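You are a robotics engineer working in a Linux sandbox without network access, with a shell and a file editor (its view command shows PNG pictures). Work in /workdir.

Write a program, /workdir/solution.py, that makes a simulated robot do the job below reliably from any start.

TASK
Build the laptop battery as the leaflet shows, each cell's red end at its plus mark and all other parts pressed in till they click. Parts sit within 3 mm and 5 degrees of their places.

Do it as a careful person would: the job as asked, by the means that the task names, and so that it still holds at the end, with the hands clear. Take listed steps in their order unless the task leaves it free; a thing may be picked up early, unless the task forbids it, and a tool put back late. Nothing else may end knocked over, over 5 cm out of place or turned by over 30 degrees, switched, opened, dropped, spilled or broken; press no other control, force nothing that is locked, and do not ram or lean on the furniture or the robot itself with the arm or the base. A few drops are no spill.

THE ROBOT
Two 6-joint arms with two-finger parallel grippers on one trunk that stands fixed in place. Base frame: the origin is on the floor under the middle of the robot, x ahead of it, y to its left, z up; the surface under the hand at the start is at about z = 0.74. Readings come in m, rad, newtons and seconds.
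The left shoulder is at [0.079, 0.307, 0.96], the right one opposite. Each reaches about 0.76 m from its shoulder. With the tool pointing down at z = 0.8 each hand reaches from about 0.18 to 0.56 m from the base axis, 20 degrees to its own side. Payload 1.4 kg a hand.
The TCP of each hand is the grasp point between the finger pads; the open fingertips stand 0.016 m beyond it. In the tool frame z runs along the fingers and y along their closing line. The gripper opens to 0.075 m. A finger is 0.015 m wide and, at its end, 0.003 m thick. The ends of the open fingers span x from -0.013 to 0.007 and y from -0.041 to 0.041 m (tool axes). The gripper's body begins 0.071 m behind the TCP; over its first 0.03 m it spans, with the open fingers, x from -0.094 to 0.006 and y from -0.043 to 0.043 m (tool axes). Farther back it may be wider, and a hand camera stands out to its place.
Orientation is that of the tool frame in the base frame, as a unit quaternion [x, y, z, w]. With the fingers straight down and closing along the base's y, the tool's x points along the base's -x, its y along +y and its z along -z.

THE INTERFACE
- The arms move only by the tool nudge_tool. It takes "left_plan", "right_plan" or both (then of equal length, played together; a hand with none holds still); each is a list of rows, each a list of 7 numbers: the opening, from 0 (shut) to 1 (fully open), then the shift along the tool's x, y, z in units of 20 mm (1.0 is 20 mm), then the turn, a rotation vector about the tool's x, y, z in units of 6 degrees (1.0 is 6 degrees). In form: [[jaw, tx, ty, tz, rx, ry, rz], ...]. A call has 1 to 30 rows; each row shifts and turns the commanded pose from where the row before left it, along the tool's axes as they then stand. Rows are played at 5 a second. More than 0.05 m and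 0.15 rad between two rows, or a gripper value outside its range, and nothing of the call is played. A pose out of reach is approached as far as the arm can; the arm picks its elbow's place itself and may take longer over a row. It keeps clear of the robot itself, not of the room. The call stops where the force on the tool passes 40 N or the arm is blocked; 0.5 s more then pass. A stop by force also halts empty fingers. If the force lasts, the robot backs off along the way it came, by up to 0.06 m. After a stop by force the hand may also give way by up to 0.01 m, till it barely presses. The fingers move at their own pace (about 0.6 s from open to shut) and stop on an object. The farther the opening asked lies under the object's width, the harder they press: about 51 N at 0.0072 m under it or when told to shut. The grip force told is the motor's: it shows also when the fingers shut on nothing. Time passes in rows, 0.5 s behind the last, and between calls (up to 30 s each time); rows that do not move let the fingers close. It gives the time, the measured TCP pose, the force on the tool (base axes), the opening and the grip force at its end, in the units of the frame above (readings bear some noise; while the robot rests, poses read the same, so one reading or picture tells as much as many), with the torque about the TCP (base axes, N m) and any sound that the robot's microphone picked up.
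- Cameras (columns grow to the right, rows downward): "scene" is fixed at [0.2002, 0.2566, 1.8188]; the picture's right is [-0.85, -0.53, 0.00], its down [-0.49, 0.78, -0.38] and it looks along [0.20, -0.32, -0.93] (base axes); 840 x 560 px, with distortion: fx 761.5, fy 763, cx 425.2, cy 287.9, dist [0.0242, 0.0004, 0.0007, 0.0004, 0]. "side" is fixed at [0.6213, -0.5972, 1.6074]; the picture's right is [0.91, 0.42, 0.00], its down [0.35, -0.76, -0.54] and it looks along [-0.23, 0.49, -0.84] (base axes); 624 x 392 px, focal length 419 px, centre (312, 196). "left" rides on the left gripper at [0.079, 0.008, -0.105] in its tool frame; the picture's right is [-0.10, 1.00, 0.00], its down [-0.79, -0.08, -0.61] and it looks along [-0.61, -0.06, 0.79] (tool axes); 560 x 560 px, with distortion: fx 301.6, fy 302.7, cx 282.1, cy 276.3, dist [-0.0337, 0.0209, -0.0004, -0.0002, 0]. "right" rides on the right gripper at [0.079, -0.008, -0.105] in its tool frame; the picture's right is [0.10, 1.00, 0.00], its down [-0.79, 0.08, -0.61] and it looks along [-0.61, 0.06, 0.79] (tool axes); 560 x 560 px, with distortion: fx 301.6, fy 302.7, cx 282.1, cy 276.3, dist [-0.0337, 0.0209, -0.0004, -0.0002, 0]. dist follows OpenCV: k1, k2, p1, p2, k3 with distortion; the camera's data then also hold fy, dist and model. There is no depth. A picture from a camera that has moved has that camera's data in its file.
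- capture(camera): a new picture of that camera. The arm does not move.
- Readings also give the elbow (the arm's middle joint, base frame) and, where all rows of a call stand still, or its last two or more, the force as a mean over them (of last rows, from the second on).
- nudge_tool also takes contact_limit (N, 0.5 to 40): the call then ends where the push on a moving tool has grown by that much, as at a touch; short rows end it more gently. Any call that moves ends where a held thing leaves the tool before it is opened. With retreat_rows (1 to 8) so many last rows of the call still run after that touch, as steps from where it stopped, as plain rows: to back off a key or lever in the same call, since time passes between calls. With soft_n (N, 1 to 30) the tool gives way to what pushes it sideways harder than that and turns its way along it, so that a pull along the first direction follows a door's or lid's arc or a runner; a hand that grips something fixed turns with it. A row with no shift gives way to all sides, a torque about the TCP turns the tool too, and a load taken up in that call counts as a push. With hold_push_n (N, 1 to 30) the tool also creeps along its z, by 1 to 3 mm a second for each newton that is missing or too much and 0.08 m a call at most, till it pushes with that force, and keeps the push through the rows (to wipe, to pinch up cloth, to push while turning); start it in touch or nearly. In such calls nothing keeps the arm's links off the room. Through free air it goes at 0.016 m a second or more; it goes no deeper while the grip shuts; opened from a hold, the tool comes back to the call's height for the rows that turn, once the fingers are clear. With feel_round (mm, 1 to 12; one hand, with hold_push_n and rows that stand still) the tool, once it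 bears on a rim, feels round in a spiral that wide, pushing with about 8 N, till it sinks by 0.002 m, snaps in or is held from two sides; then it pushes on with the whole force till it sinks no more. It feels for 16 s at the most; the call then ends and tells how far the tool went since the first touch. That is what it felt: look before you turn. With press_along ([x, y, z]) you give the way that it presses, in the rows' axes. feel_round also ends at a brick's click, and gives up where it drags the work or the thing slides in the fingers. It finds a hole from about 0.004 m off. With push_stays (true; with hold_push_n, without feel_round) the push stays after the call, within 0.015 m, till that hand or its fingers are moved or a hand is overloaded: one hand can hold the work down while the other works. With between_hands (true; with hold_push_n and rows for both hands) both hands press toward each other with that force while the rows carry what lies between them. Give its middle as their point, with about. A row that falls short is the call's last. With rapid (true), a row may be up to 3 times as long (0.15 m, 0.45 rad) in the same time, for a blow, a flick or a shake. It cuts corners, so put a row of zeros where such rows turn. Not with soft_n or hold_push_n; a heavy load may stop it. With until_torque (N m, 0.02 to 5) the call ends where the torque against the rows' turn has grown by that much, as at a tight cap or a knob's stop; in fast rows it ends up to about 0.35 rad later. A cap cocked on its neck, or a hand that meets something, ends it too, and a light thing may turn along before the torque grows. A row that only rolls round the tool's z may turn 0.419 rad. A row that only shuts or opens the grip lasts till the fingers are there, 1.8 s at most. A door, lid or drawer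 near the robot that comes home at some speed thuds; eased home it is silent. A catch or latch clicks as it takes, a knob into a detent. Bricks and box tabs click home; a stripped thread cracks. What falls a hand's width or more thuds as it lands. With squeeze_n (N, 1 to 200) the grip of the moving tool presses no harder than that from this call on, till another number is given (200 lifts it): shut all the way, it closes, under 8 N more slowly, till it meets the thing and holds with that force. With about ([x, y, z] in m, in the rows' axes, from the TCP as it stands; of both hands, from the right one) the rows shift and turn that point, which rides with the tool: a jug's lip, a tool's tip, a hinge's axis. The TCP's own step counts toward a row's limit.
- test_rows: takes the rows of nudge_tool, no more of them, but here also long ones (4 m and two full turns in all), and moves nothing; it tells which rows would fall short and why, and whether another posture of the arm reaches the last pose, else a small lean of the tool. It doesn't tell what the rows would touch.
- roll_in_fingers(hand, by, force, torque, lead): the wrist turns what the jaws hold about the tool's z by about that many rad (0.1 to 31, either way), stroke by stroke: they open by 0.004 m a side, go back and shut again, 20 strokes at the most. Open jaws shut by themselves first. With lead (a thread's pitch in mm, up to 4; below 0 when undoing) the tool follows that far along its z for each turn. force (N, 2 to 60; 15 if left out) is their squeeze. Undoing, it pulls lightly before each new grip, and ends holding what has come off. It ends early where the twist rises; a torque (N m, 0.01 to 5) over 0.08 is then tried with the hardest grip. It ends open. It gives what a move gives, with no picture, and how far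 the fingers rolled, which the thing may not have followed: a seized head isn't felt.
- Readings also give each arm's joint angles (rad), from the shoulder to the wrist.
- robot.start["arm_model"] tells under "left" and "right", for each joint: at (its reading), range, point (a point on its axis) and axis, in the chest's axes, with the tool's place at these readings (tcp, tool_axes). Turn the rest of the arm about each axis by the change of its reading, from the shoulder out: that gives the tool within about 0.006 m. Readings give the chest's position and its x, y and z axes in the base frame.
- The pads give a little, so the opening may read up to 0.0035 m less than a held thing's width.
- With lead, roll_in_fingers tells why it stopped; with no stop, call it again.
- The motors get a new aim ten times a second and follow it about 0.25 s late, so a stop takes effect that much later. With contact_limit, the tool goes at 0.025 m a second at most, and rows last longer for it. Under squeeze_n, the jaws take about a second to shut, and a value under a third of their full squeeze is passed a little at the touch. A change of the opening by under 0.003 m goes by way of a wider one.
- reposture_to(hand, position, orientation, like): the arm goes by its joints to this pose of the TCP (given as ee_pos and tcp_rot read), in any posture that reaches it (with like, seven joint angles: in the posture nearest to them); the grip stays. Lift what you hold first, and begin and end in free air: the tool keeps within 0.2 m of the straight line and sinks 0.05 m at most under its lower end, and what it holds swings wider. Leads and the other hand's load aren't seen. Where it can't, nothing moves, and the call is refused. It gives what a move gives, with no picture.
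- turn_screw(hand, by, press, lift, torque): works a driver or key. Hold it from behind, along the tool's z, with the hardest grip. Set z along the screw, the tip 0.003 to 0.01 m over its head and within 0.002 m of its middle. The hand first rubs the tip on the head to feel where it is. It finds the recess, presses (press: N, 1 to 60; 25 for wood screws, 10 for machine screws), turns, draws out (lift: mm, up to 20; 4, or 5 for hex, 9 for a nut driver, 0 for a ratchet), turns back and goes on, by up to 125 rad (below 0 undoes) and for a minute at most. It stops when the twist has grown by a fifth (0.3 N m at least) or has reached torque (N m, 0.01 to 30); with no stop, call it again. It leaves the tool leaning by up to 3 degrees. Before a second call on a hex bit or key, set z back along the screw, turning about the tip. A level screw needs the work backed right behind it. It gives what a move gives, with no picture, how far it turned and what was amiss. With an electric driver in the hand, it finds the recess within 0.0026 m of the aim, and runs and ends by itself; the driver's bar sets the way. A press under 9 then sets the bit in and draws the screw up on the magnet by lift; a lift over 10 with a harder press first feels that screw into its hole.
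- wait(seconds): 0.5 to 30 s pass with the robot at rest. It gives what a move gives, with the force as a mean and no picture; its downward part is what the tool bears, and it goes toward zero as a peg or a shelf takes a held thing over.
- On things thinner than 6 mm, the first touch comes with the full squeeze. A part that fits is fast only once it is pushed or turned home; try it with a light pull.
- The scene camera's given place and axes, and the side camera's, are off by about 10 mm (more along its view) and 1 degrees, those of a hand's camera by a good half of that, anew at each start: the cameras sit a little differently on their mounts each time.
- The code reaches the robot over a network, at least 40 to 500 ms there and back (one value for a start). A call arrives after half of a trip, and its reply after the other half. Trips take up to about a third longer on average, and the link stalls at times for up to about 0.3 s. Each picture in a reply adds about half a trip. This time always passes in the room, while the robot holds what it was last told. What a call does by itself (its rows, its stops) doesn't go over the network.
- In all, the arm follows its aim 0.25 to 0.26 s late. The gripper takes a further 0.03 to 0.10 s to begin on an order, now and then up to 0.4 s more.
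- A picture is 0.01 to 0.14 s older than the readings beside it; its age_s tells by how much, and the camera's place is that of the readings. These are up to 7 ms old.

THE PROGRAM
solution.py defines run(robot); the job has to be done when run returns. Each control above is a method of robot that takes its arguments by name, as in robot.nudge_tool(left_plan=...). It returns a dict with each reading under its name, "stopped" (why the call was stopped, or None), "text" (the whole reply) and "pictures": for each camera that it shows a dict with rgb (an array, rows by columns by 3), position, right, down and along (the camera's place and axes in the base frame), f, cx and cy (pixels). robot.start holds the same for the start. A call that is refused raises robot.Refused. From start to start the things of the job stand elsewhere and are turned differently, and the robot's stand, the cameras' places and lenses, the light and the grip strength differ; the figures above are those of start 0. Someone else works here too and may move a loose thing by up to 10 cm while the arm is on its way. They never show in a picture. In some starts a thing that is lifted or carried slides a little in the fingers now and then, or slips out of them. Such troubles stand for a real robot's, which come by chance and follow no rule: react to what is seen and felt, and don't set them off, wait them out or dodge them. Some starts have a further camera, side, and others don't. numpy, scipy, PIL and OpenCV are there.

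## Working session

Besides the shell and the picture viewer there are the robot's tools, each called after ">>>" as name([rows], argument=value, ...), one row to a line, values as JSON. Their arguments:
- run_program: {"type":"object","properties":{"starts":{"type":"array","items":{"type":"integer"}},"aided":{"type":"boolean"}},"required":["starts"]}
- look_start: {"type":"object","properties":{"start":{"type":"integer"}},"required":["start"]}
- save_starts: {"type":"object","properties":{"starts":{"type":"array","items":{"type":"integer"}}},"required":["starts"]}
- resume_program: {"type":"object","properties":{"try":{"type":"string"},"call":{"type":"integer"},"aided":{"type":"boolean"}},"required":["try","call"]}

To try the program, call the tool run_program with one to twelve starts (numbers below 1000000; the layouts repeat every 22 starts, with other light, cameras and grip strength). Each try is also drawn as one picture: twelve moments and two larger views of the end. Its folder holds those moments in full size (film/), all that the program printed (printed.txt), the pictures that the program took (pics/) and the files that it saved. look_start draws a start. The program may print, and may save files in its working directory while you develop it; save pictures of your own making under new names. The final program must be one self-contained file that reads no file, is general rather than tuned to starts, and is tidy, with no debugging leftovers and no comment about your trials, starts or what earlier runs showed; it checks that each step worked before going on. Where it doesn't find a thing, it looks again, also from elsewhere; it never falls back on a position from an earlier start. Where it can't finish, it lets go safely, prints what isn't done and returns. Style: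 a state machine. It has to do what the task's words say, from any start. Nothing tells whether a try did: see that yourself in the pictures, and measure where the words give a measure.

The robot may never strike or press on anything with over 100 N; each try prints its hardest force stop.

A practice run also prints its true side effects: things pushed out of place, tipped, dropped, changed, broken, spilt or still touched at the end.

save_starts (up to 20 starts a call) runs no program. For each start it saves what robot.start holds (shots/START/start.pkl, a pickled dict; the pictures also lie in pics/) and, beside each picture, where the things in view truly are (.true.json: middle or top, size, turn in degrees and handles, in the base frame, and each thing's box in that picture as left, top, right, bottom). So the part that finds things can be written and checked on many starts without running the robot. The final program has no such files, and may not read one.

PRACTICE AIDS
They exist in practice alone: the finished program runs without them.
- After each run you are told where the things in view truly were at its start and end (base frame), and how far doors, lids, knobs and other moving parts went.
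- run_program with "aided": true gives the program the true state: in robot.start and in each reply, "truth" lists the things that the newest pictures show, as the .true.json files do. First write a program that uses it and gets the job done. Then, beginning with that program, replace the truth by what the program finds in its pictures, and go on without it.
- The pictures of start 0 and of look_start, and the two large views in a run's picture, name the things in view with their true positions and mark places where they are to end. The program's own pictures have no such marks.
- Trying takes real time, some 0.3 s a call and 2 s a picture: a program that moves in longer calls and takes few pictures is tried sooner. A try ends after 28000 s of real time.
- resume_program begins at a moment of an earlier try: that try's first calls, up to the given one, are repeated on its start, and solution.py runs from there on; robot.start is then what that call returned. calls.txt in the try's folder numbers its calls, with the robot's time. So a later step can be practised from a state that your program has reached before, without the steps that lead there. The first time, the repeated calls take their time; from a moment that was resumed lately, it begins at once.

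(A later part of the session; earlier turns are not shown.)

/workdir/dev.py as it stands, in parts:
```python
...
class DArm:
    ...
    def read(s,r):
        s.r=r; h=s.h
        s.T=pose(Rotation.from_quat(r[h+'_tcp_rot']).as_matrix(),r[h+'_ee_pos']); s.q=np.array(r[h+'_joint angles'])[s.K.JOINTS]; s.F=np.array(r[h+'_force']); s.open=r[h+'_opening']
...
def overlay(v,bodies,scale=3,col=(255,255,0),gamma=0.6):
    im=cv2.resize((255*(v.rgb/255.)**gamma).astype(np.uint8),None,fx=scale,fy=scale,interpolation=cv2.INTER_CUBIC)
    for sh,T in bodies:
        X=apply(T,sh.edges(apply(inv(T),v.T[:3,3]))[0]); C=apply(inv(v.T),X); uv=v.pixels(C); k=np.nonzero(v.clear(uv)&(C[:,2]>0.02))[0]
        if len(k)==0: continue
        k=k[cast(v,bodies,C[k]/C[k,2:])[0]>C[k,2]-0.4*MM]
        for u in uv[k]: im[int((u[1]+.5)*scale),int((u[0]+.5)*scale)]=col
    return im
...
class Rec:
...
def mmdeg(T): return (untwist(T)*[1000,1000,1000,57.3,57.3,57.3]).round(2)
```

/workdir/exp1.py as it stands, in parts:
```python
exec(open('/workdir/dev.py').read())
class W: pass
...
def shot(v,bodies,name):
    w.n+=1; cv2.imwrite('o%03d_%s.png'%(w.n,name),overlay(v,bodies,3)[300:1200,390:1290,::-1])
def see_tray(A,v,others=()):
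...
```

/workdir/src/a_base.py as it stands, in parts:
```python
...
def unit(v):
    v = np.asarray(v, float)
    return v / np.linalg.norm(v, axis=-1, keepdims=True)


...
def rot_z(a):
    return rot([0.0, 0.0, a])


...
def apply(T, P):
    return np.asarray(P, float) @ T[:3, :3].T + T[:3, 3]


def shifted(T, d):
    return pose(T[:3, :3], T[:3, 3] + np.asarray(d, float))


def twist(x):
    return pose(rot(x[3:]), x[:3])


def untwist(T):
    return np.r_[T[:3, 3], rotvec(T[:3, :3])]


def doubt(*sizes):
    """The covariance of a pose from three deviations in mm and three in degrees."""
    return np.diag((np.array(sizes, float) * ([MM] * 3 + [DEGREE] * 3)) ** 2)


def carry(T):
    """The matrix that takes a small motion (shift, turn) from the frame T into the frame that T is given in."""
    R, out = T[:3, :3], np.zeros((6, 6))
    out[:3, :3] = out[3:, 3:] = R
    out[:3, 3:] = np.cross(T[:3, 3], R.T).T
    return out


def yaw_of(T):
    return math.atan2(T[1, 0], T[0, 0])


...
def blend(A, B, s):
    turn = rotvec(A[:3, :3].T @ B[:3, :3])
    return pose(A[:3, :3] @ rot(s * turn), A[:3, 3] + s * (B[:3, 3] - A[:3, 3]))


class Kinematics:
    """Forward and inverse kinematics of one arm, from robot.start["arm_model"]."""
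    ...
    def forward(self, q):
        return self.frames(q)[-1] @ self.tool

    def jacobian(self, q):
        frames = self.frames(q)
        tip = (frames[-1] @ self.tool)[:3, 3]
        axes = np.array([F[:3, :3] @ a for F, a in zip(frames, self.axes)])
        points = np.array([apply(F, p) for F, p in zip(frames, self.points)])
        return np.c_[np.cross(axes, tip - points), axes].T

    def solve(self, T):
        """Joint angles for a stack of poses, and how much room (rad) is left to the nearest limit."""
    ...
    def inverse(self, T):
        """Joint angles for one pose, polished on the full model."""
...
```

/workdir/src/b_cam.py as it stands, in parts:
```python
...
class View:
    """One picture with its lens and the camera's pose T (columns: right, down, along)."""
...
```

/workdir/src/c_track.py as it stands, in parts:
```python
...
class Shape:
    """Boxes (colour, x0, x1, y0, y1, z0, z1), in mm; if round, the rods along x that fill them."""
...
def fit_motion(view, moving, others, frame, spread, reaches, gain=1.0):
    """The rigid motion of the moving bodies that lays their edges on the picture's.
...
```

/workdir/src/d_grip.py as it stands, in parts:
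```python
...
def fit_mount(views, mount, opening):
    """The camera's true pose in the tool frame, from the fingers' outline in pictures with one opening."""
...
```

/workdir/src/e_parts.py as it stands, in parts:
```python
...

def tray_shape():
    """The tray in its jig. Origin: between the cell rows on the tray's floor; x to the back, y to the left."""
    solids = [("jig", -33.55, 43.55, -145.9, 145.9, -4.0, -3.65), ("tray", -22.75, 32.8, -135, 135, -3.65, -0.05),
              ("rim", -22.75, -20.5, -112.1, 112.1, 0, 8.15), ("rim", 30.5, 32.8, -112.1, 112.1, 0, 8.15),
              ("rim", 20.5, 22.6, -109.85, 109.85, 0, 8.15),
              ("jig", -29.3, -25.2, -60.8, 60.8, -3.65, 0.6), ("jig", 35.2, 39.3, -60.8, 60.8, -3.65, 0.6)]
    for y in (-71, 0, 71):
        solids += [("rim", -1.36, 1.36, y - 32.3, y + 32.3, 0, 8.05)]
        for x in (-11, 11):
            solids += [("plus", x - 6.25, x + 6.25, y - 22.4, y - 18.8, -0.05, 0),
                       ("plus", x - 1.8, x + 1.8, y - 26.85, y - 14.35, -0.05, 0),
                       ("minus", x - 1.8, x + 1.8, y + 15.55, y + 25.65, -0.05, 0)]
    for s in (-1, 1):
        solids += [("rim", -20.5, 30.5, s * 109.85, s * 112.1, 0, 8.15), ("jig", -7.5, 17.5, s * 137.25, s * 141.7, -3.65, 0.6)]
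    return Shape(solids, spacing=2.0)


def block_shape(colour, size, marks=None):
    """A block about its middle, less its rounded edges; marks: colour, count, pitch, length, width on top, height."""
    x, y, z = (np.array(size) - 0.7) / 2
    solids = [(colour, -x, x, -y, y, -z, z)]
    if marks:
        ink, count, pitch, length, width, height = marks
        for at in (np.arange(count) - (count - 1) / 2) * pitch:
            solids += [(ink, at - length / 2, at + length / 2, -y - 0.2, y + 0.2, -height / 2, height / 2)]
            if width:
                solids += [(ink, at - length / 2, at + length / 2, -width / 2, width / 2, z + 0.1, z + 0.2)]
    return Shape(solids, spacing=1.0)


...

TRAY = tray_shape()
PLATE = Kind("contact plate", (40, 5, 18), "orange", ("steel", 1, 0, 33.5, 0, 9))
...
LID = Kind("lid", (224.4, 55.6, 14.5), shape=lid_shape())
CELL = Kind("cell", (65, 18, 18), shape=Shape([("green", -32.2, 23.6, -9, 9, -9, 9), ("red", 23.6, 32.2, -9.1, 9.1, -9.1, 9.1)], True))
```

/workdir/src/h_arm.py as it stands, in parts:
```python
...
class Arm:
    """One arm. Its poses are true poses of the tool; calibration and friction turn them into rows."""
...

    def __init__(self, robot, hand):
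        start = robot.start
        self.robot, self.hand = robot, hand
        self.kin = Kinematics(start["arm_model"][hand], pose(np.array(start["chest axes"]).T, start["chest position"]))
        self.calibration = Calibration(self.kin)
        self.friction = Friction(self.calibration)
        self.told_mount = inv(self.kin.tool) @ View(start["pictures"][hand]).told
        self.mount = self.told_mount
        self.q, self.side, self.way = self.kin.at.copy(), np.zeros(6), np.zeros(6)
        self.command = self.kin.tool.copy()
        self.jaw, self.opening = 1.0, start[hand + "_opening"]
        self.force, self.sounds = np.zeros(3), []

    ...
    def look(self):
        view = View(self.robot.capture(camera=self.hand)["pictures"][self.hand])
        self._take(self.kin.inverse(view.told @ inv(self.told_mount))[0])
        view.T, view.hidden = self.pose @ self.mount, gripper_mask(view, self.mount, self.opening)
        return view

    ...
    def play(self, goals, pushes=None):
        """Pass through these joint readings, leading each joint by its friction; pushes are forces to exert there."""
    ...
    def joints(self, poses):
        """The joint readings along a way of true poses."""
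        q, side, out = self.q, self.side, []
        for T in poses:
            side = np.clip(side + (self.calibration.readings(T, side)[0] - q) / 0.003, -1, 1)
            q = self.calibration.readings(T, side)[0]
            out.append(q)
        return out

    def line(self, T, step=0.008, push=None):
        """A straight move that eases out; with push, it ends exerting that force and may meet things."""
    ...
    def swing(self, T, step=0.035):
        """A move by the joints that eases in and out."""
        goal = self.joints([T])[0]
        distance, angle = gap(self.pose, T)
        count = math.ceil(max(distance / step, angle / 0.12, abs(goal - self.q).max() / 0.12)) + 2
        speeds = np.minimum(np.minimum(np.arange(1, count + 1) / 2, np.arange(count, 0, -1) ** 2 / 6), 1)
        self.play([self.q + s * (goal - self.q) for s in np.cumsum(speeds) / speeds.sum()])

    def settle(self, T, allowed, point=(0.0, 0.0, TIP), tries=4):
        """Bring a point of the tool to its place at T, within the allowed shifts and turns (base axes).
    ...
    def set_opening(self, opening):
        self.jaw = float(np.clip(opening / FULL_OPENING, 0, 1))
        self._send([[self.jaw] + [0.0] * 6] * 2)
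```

View /workdir/v/a.png

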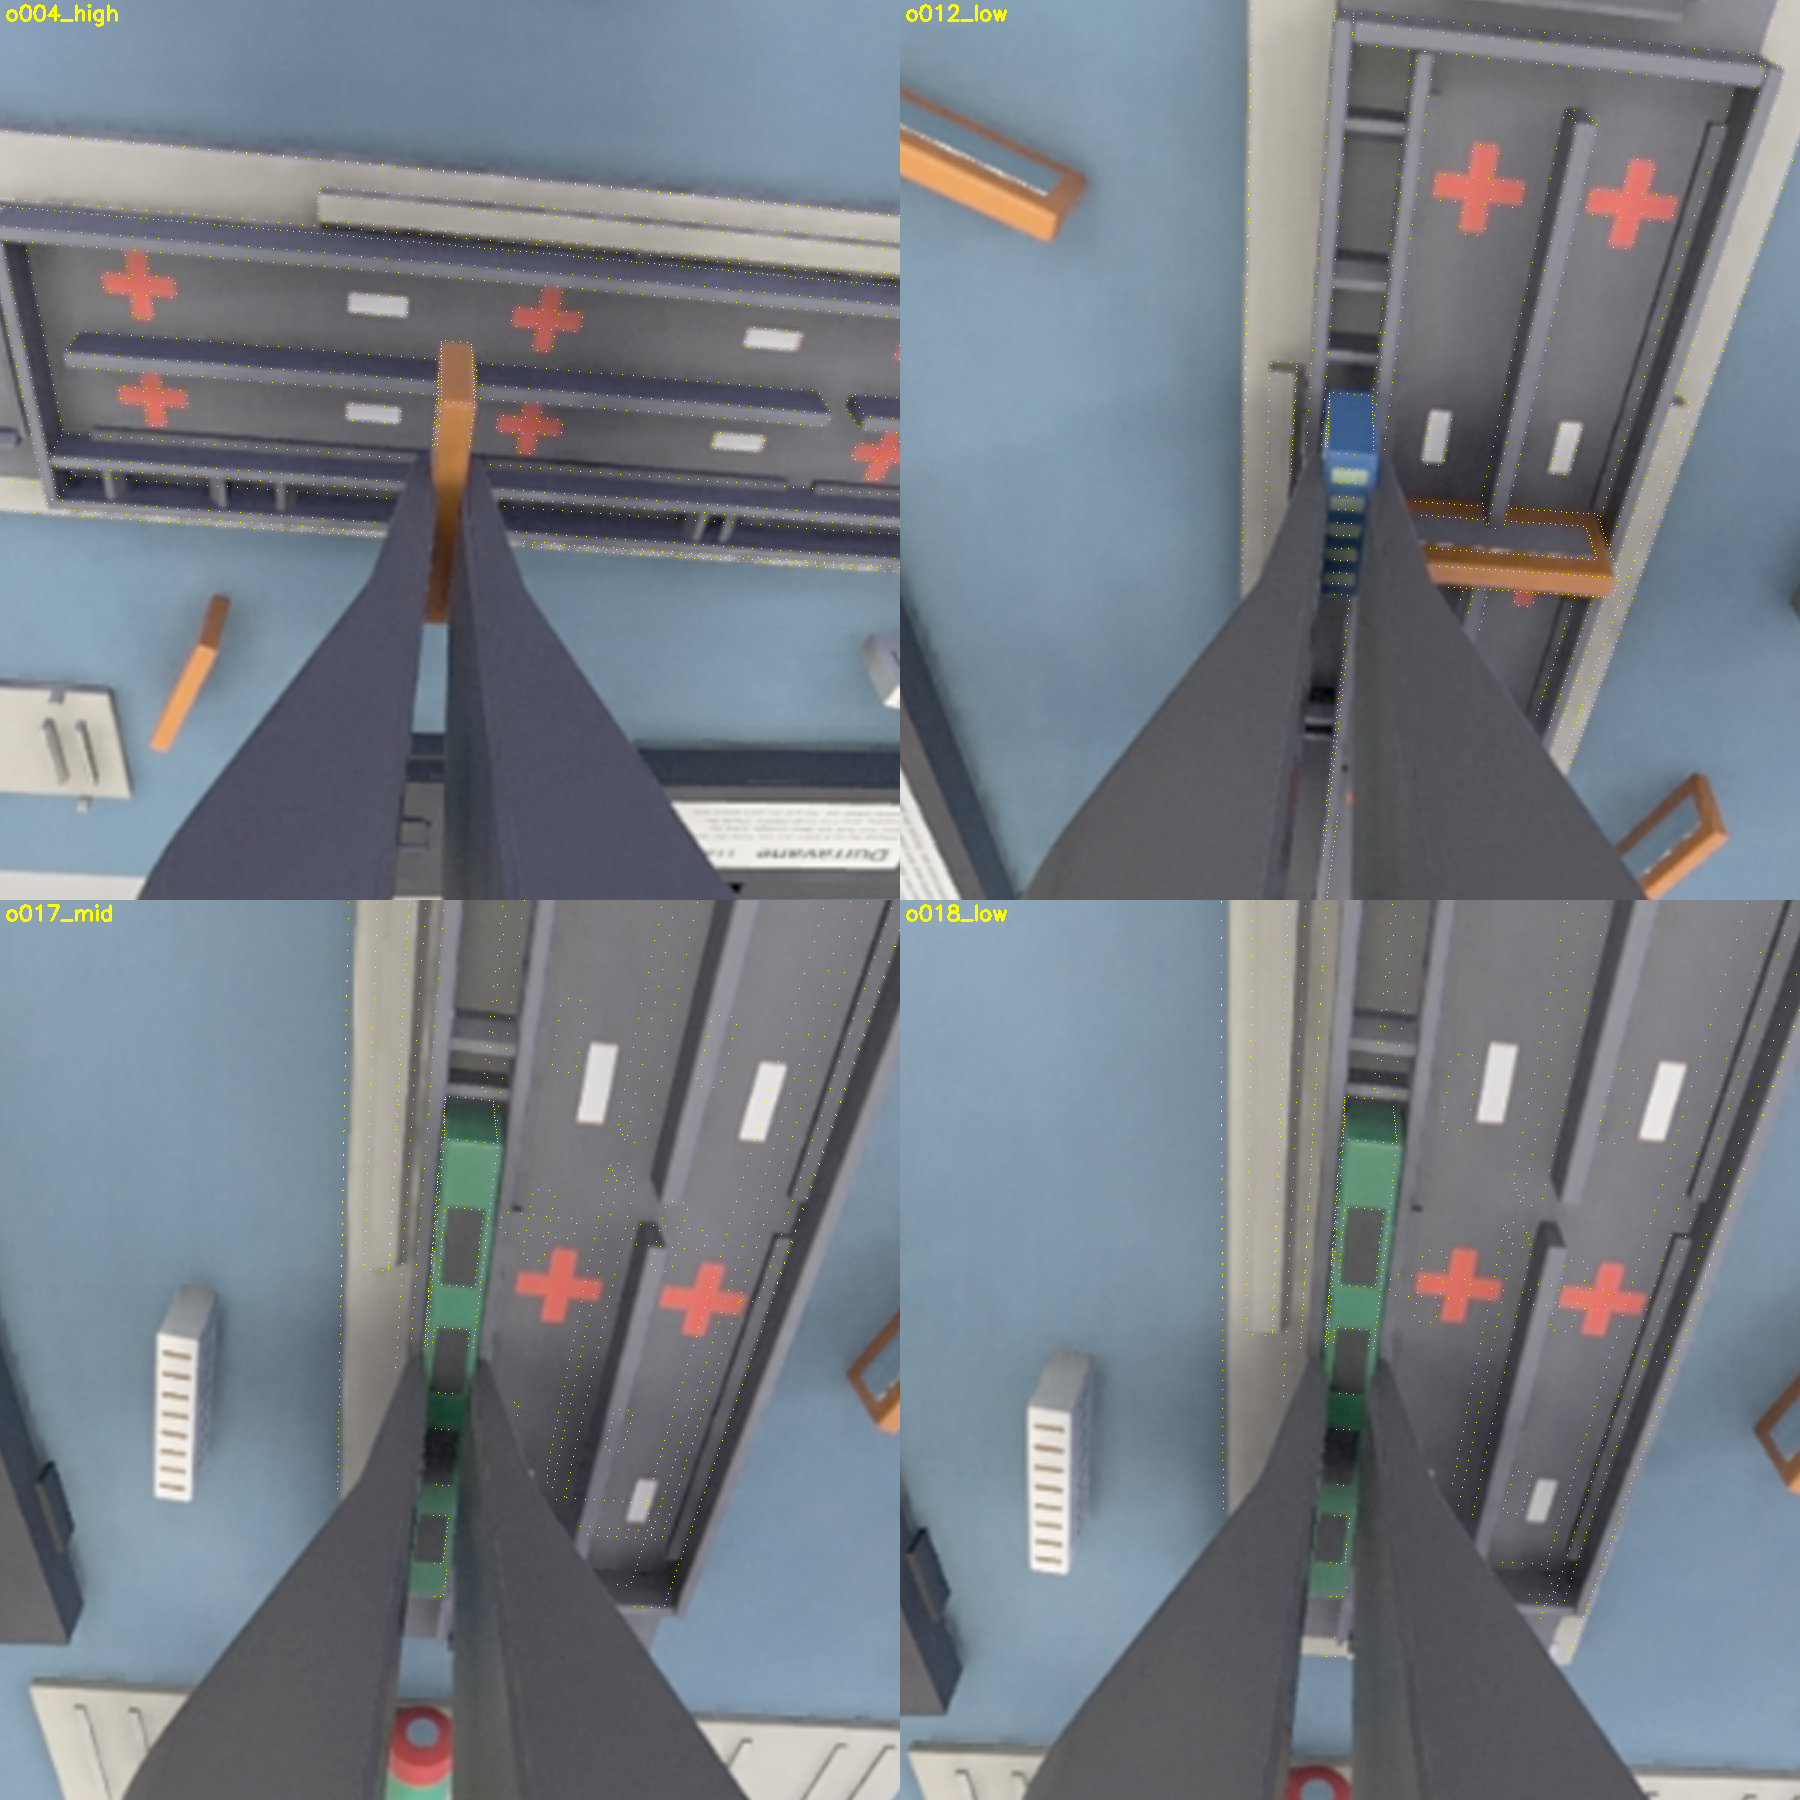

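```bash
cd /workdir
cat > src/g_cal.py <<'E'


# ---------------------------------------------------------------- what the readings do not tell

class Estimate:
    """One Kalman filter for all that the hand cameras measure: both arms' faults and where things lie."""

    def __init__(self):
        self.x, self.P = np.zeros(0), np.zeros((0, 0))

    def add(self, deviations):
        old = len(self.x)
        self.x = np.r_[self.x, np.zeros(len(deviations))]
        self.P = np.pad(self.P, (0, len(deviations))) + np.diag(np.r_[np.zeros(old), deviations] ** 2)
        return slice(old, len(self.x))

    def fade(self, span, keep, deviations):
        """Keep that share of some values, and let them vary by the deviations anew."""
        self.x[span] *= keep
        self.P[span] *= keep
        self.P[:, span] *= keep
        self.P[span, span] += np.diag(np.asarray(deviations) ** 2)

    def observe(self, arm, view, mark, shapes, others, noise, least):
        """Fit shapes (posed in the mark's frame) to a hand's picture; take the result in if enough edges match."""
        calibration, tool, body = arm.calibration, arm.pose, mark.pose
        calibration.arrive(arm.q)
        H = np.zeros((6, len(self.x)))
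        H[:, calibration.span] = -calibration.slope(arm.q, arm.side)
        H[:, mark.span] = carry(inv(tool) @ pose(None, body[:3, 3]))[:, [0, 1, 5]]
        S = H @ self.P @ H.T + calibration.NOISE + noise
        view.T = tool @ arm.mount
        to_body = carry(inv(body) @ tool)
        pixels = view.focal[0] * math.sqrt(np.trace((to_body @ S @ to_body.T)[:2, :2])) / gap(view.T, body)[0]
        reaches = [r for r in (24, 12, 6) if r < 6 * pixels + 3] + [3, 2]
        M, share, information = fit_motion(view, [(s, body @ T) for s, T in shapes], others, tool, S, reaches)
        if share >= least:
            start, seen = self.x.copy(), inv(tool) @ M @ body
            for _ in range(2):
                miss = untwist(seen @ inv(mark.pose) @ arm.pose) + H @ (self.x - start)
                self.x = start + self.P @ H.T @ np.linalg.solve(S, miss)
            self.P = self.P - self.P @ H.T @ information @ np.linalg.solve(np.eye(6) + S @ information, H @ self.P)
            self.P = (self.P + self.P.T) / 2
            view.T = arm.pose @ arm.mount
        return share


class Mark:
    """A thing that lies flat, in the filter: its shift and turn on its support."""

    def __init__(self, estimate):
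        self.estimate, self.span, self.start = estimate, estimate.add(np.zeros(3)), np.eye(4)

    @property
    def pose(self):
        x, y, turn = self.estimate.x[self.span]
        return pose(rot_z(turn) @ self.start[:3, :3], self.start[:3, 3] + (x, y, 0))

    def put(self, T, shift, turn):
        self.start = T.copy()
        self.estimate.fade(self.span, 0.0, (shift, shift, turn))

    def loosen(self, shift, turn):
        self.estimate.fade(self.span, 1.0, (shift, shift, turn))


class Calibration:
    """Where the tool truly is at given joint readings.

    The rows of its values: the arm's stand, the tool's seat, and for each joint an offset, the sag under weight,
    the backlash, a scale error, and a remainder that holds only near the present posture."""

    PRIOR = np.array([[15, 15, 8, 6, 6, 25], [1.5, 1.5, 1.5, 8, 8, 8], [15, 25, 25, 35, 35, 35],
                      [0.1, 2, 3, 15, 20, 1], [2, 2, 2, 2, 2, 2], [8, 8, 8, 8, 8, 8], [1, 1, 1.2, 2, 2, 2]]) * 1e-3
    MASSES = ((1, 1.2), (2, 1.0), (3, 0.45), (5, 0.9))
    NOISE = doubt(0.25, 0.25, 0.25, 0.1, 0.1, 0.1)

    def __init__(self, kinematics, estimate):
        self.kin = k = kinematics
        self.estimate, self.span = estimate, estimate.add(self.PRIOR.ravel())
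        self.x[4] = -0.001
        self.centres = [(k.points[1] + k.points[2]) / 2, (k.points[2] + k.points[3]) / 2, k.points[4],
                        apply(k.tool, (-0.04, 0, -0.11))]
        self.usual_load = self.load(k.at)
        self.last = k.at

    @property
    def x(self):
        return self.estimate.x[self.span].reshape(7, 6)

    def load(self, q):
        """The torque of the arm's weight on each joint."""
        frames = np.array(self.kin.frames(q))
        axes = np.einsum("jab,jb->ja", frames[:, :3, :3], self.kin.axes)
        points = np.einsum("jab,jb->ja", frames[:, :3, :3], self.kin.points) + frames[:, :3, 3]
        torque = np.zeros(6)
        for (link, mass), centre in zip(self.MASSES, self.centres):
            lever = apply(frames[link], centre) - points
            torque[:link + 1] += 9.81 * mass * (lever[:, 0] * axes[:, 1] - lever[:, 1] * axes[:, 0])[:link + 1]
        return torque

    def nearness(self, q):
        return math.exp(-np.linalg.norm(q - self.last) / 0.6)

    def factors(self, q, side):
        return np.array([np.ones(6), self.load(q) - self.usual_load, side, q - self.kin.at, np.full(6, self.nearness(q))])

    def true_pose(self, q, side):
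        x = self.x
        return twist(x[0]) @ self.kin.forward(q + (x[2:] * self.factors(q, side)).sum(0)) @ twist(x[1])

    def as_read(self, T):
        """True poses, less the faults of the arm's stand and the tool's seat."""
        return inv(twist(self.x[0])) @ T @ inv(twist(self.x[1]))

    def readings(self, T, side):
        """The joint readings at which the tool truly is at T."""
        true = self.kin.inverse(self.as_read(T))[0]
        q = true - self.x[2]
        for _ in range(2):
            q = true - (self.x[2:] * self.factors(q, side)).sum(0)
        return q

    def slope(self, q, side):
        """How the tool's pose (in its own axes) changes with each fault."""
        factors = self.factors(q, side)
        true = q + (self.x[2:] * factors).sum(0)
        T = self.kin.forward(true)
        J = np.kron(np.eye(2), T[:3, :3].T) @ self.kin.jacobian(true)
        return np.hstack([carry(inv(T)), np.eye(6)] + [J * f for f in factors])

    def arrive(self, q):
        """Let the local remainder fade with the way travelled."""
        keep = self.nearness(q)
        self.estimate.fade(slice(self.span.stop - 6, self.span.stop), keep, math.sqrt(1 - keep ** 2) * self.PRIOR[6])
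        self.last = q
E
python - <<'E'
s=open('/workdir/src/h_arm.py').read()
s=s.replace("def __init__(self, robot, hand):","def __init__(self, robot, hand, estimate):").replace("Calibration(self.kin)","Calibration(self.kin, estimate)").replace("readings(T, side)[0]","readings(T, side)")
open('/workdir/src/h_arm.py','w').write(s)
s=open('/workdir/src/e_parts.py').read()
a=s.index('def tray_shape'); b=s.index('def block_shape')
s=s[:a]+'''def tray_shape():
    """The tray. Origin: between the cell rows on its floor; x to the back, y to the left."""
    solids = [("tray", -22.75, 32.8, -135, 135, -3.65, -0.05),
              ("rim", -22.75, -20.5, -112.1, 112.1, 0, 8.15), ("rim", 30.5, 32.8, -112.1, 112.1, 0, 8.15),
              ("rim", 20.5, 22.6, -109.85, 109.85, 0, 8.15)]
    for y in (-71, 0, 71):
        solids += [("rim", -1.36, 1.36, y - 32.3, y + 32.3, 0, 8.05)]
        for x in (-11, 11):
            solids += [("plus", x - 6.25, x + 6.25, y - 22.4, y - 18.8, -0.05, 0),
                       ("plus", x - 1.8, x + 1.8, y - 26.85, y - 14.35, -0.05, 0),
                       ("minus", x - 1.8, x + 1.8, y + 15.55, y + 25.65, -0.05, 0)]
    solids += [("rim", -20.5, 30.5, s * 109.85, s * 112.1, 0, 8.15) for s in (-1, 1)]
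    return Shape(solids, spacing=2.0)


def jig_shape():
    """The jig, in the frame of a tray that lies midway between its stops."""
    solids = [("jig", -33.55, 43.55, -145.9, 145.9, -4.0, -3.65),
              ("jig", -29.3, -25.2, -60.8, 60.8, -3.65, 0.6), ("jig", 35.2, 39.3, -60.8, 60.8, -3.65, 0.6)]
    solids += [("jig", -7.5, 17.5, s * 137.25, s * 141.7, -3.65, 0.6) for s in (-1, 1)]
    return Shape(solids, spacing=2.0)


'''+s[b:]
s=s.replace("TRAY = tray_shape()","TRAY, JIG = tray_shape(), jig_shape()")
open('/workdir/src/e_parts.py','w').write(s)
E
cat > exp2.py <<'E'
exec(open('/workdir/dev.py').read())
class W: pass
w=W(); w.n=0; w.fitted=[]; I4=np.eye(4)
FINE=np.r_[0.5*MM,0.5*MM,1.2*MM,0.7*DEGREE,0.7*DEGREE,0.3*DEGREE]
def shot(v,bodies,name):
    w.n+=1; cv2.imwrite('o%03d_%s.png'%(w.n,name),overlay(v,bodies,3)[150:1350,240:1440,::-1])
def built(): return [(TRAY,w.tray.pose)]+[(s,w.tray.pose@T) for s,T in w.fitted]
def see_tray(A,v,others=()):
    T=A.pose; a=w.E.observe(A,v,w.tray,[(TRAY,I4)]+w.fitted,[(JIG,w.jig.pose)]+list(others),0,0.45)
    b=w.E.observe(A,v,w.jig,[(JIG,I4)],built()+list(others),0,0.45)
    return 'tray %.2f jig %.2f'%(a,b),mmdeg(inv(T)@A.pose),mmdeg(inv(w.jig.pose)@w.tray.pose)[[0,1,5]]
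def setup(robot,hands,at=(0.452,-0.099)):
    w.E=Estimate(); w.tray,w.jig,w.part=Mark(w.E),Mark(w.E),Mark(w.E); T=pose(None,[*at,TABLE_Z+TRAY_FLOOR]); w.jig.put(T,0,0); w.tray.put(T,0.3*MM,0.1*DEGREE); arms=[]
    for h in hands:
        A=Arm(robot,h,w.E); A.mount,ok=fit_mount([View(robot.start['pictures'][h])],A.told_mount,A.opening); arms.append(A); A.home=A.pose
        s=1 if h=='left' else -1
        for p,yaw,pitch in (([.40,-.1+s*.06,.90],0,0),([.44,-.1+s*.08,.83],-s*90,0),([.45,-.1,.80],-s*40,10),([.45,-.1+s*.05,.80],0,20),([.45,-.1+s*.12,.81],s*60,0),([.45,-.1+s*.04,.80],-s*90,20)):
            T=tool(p,yaw,pitch)
            if A.kin.solve(T)[1]<0.1: continue
            A.swing(T); print(*see_tray(A,A.look()))
        if h!=hands[-1]: A.swing(shifted(A.pose,[0,0,.1])); A.swing(A.home)
    return arms
def grasp_for(kind,pitch=0,lift=9.5,flip=False):
    R=tool([0,0,0],180*flip,pitch)[:3,:3]; corners=np.array([[7,0,16],[-3.9,0,16]])*MM@R.T; mid=np.array([1,0,13])*MM@R.T
    return pose(R,[-mid[0],0,-kind.size[2]/2+lift*MM-corners[:,2].min()])
def locate(A,kind):
    v=A.look(); see_tray(A,v); P=w.part.pose; ray=unit((inv(A.pose)@P)[:3,3]-A.mount[:3,3]); C=carry(inv(A.pose)@P)
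    N=C@doubt(.1,.1,.1,1.5,1.5,.5)@C.T; N[:3,:3]+=np.outer(ray,ray)*(3*MM)**2; T=A.pose
    share=w.E.observe(A,v,w.part,[(kind.shape,I4)],[],N,0.4); P=w.part.pose
    print('  locate',round(share,2),(P[:3,3]*1000).round(1),np.degrees(yaw_of(P)).round(1),'tool',(A.pose-T)[:3,3].round(4)*1e3); shot(v,[(kind.shape,P)],'locate'); return P
def in_hand(A,v,kind,G):
    P=A.pose@inv(G); v.T=A.pose@A.mount
    M,share,info=fit_motion(v,[(kind.shape,P)],[],P,doubt(1.5,.3,.05,.1,.05,.3),[6,3,2]); G2=inv(M@P)@A.pose
    print('  in hand',round(share,2),mmdeg(inv(P)@M@P)); return G2
def pick(A,kind,xy,yaw,G,z=0,wide=12):
    P=pose(rot_z(np.radians(yaw)),[*xy,TABLE_Z+z+kind.size[2]/2]); A.jaw=min(1,(kind.size[1]+wide*MM)/FULL_OPENING); w.part.put(P,5*MM,5*DEGREE)
    if A.pose[2,3]<0.82: A.line(shifted(A.pose,[0,0,0.04]),0.02)
    A.swing(shifted(P@G,[0,0,0.06])); P=locate(A,kind)
    A.line(shifted(P@G,[0,0,0.014])); P=locate(A,kind)
    A.line(P@G,0.005); A.settle(P@G,FINE*[2,2,.8,1.5,1.5,3]); P=locate(A,kind); A.set_opening(0); print('  grip',A.opening,mmdeg(inv(P@G)@A.pose))
    Z=inv(A.pose)@P; Z=pose(rot([0,math.atan2(*(Z[:3,:3]@G[:3,:3])[[0,2],2]),0])@G[:3,:3].T,Z[:3,3]*[1,0,1]); G=inv(Z)
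    A.line(shifted(A.pose,[0,0,0.04])); v=A.look(); G=in_hand(A,v,kind,G); shot(v,[(kind.shape,A.pose@inv(G))],'held'); return G
def tru(A,goal):
    t=[t for t in A.robot.last.get('truth',[]) if np.linalg.norm(t['centre'][:2]-goal[:2,3])<0.012]
    return [(x['centre'],x['yaw'],x['tilt']) for x in t]
def report(A,G,goal,tag):
    print('  ',tag,mmdeg(inv(goal)@A.pose@inv(G)).round(1),A.force,A.sounds or '',*tru(A,goal)); A.sounds=[]
def hold(A,T,f,n=2): A.play(A.joints([T])*n,[np.array([0,0,-f])]*n)
def height(A,G,goal): return (A.pose@inv(G))[2,3]-goal[2,3]
def rub(A,G,goal,axis,reach=3*MM,weight=2.5):
    landed=height(A,G,goal); off=lambda:((A.pose@inv(G))[:3,3]-goal[:3,3])@axis
    first=-np.sign(off()); f=0.6
    for s in (first,-first):
        for _ in range(8):
            aim=shifted(goal,axis*(off()+s*MM)+UP*(landed-0.001))@G
            A.play(A.joints([blend(A.pose,aim,k) for k in (0.5,1)]),[axis*s*f*k-UP*weight for k in (0.7,1)]); report(A,G,goal,'rub %.1f'%(s*f))
            if height(A,G,goal)<landed-1.8*MM: return True
            if s*off()>reach: break
            f+=0.4
        f=max(0.6,f-0.8)
    return False
def spot(kind,x,y,yaw,z=0): return pose(rot_z(np.radians(yaw)),[x*MM,y*MM,z*MM+kind.size[2]/2])
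def over(A,k,G,L,rim):
    A.swing(shifted(w.tray.pose@L@G,[0,0,rim+0.022]))
    for h in (0.006,None):
        v=A.look(); print('  ',*see_tray(A,v,[(k.shape,A.pose@inv(G))])); goal=w.tray.pose@L
        if h: A.line(shifted(goal@G,[0,0,rim+h]),0.006)
    shot(v,built()+[(JIG,w.jig.pose),(k.shape,A.pose@inv(G))],'over'); return goal
def land(A,G,goal,rim,off=(0,0,0),deep=4*MM):
    g=shifted(goal,off); A.line(shifted(g@G,[0,0,rim+2.5*MM]),0.004)
    A.settle(shifted(g@G,[0,0,rim+2.0*MM]),FINE,inv(G)[:3,3],3); report(A,G,goal,'settled')
    A.line(shifted(g@G,[0,0,rim-deep]),0.003,push=(0,0,0)); report(A,G,goal,'landed'); w.tray.loosen(1.5*MM,0.6*DEGREE); return height(A,G,goal)<rim-1.8*MM
def tap(A,k,goal,R,at=(0,0),forces=(4,8,12)):
    top=goal@pose(None,[at[0],at[1],k.size[2]/2]); T=pose(R,top[:3,3]-R@[1.5*MM,0,TIP]); G=inv(goal)@T
    A.line(shifted(T,[0,0,0.008])); A.set_opening(0); A.line(T,0.003,push=(0,0,-1))
    for f in forces+(4,0): hold(A,T,f); report(A,G,goal,'tap %d'%f)
    A.line(shifted(T,[0,0,0.02])); report(A,G,goal,'up')
def fit(A,k,G,L,rim,axis,stop=0,do_tap=True,wide=4):
    goal=over(A,k,G,L,rim)
    if not land(A,G,goal,rim): rub(A,G,goal,np.array(axis,float))
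    here=(A.pose@inv(G))[:3,3]-goal[:3,3]; goal=shifted(goal,here*[1,1,0]*0.5)
    A.line(shifted(goal@G,[0,0,stop]),0.003,push=(0,0,-1.5)); report(A,G,goal,'down')
    A.set_opening(k.size[1]+wide*MM); report(A,G,goal,'open'); A.line(shifted(A.pose,[0,0,0.018])); report(A,G,goal,'off')
    v=A.look(); w.fitted.append((k.shape,L)); print('  ',*see_tray(A,v)); shot(v,built(),'left')
    if do_tap: tap(A,k,w.tray.pose@L,A.pose[:3,:3])
E
cat > solution.py <<'E'
exec(open('/workdir/exp2.py').read())
def run(robot):
    robot=Rec(robot); A,=setup(robot,['right']); rim=8.15*MM
    for xy,yaw,y in (((.372,-.2),-48,-106.5),((.317,-.175),16,-35.5),((.392,-.037),72,35.5)):
        print('PLATE'); k=PLATE; G=pick(A,k,xy,yaw,grasp_for(k)); fit(A,k,G,spot(k,0,y,0),rim,(1,0,0))
    print('CELL'); k=CELL; G=pick(A,k,(.314,-.044),-85,grasp_for(k,lift=6,flip=True)); fit(A,k,G,spot(k,-11,-71,-90),18*MM,(0,1,0),2*MM,False)
    print('LID'); k=LID; G=pick(A,k,(.594,-.05),-87,grasp_for(k,lift=6,flip=True,pitch=0)); 
E
cat > t3.py <<'E'
exec(open('dev.py').read())
st=pickle.load(open('shots/0/start.pkl','rb'))
for h in ('left','right'):
    K=Kinematics(st['arm_model'][h],pose(None,[0,0,.96]))
    for name,p in (('lid',(.594,-.05,.77)),('lid2',(.457,-.099,.78)),('tab',(.457,.026,.78)),('tab',(.457,-.224,.78))):
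        print(h,name,[(yaw,pitch,lean) for yaw in (-90,0,90,180) for pitch in (0,-20,20,30) for lean in (0,) if K.solve(tool(p,yaw,pitch,lean))[1]>0.05])
E
python t3.py
```

```text
left lid []
left lid2 [(-90, 30, 0), (0, 30, 0)]
left tab [(-90, 0, 0), (-90, 20, 0), (-90, 30, 0), (0, 0, 0), (0, 20, 0), (0, 30, 0)]
left tab []
right lid [(0, 30, 0)]
right lid2 [(-90, 0, 0), (-90, -20, 0), (0, 0, 0), (0, 20, 0), (0, 30, 0), (90, 0, 0), (90, -20, 0), (90, 20, 0), (90, 30, 0)]
right tab [(0, 20, 0), (0, 30, 0), (90, 20, 0), (90, 30, 0)]
right tab [(-90, 0, 0), (-90, -20, 0), (-90, 20, 0), (-90, 30, 0), (0, 0, 0), (0, 20, 0), (0, 30, 0), (90, 0, 0), (90, -20, 0), (90, 20, 0), (90, 30, 0)]
```

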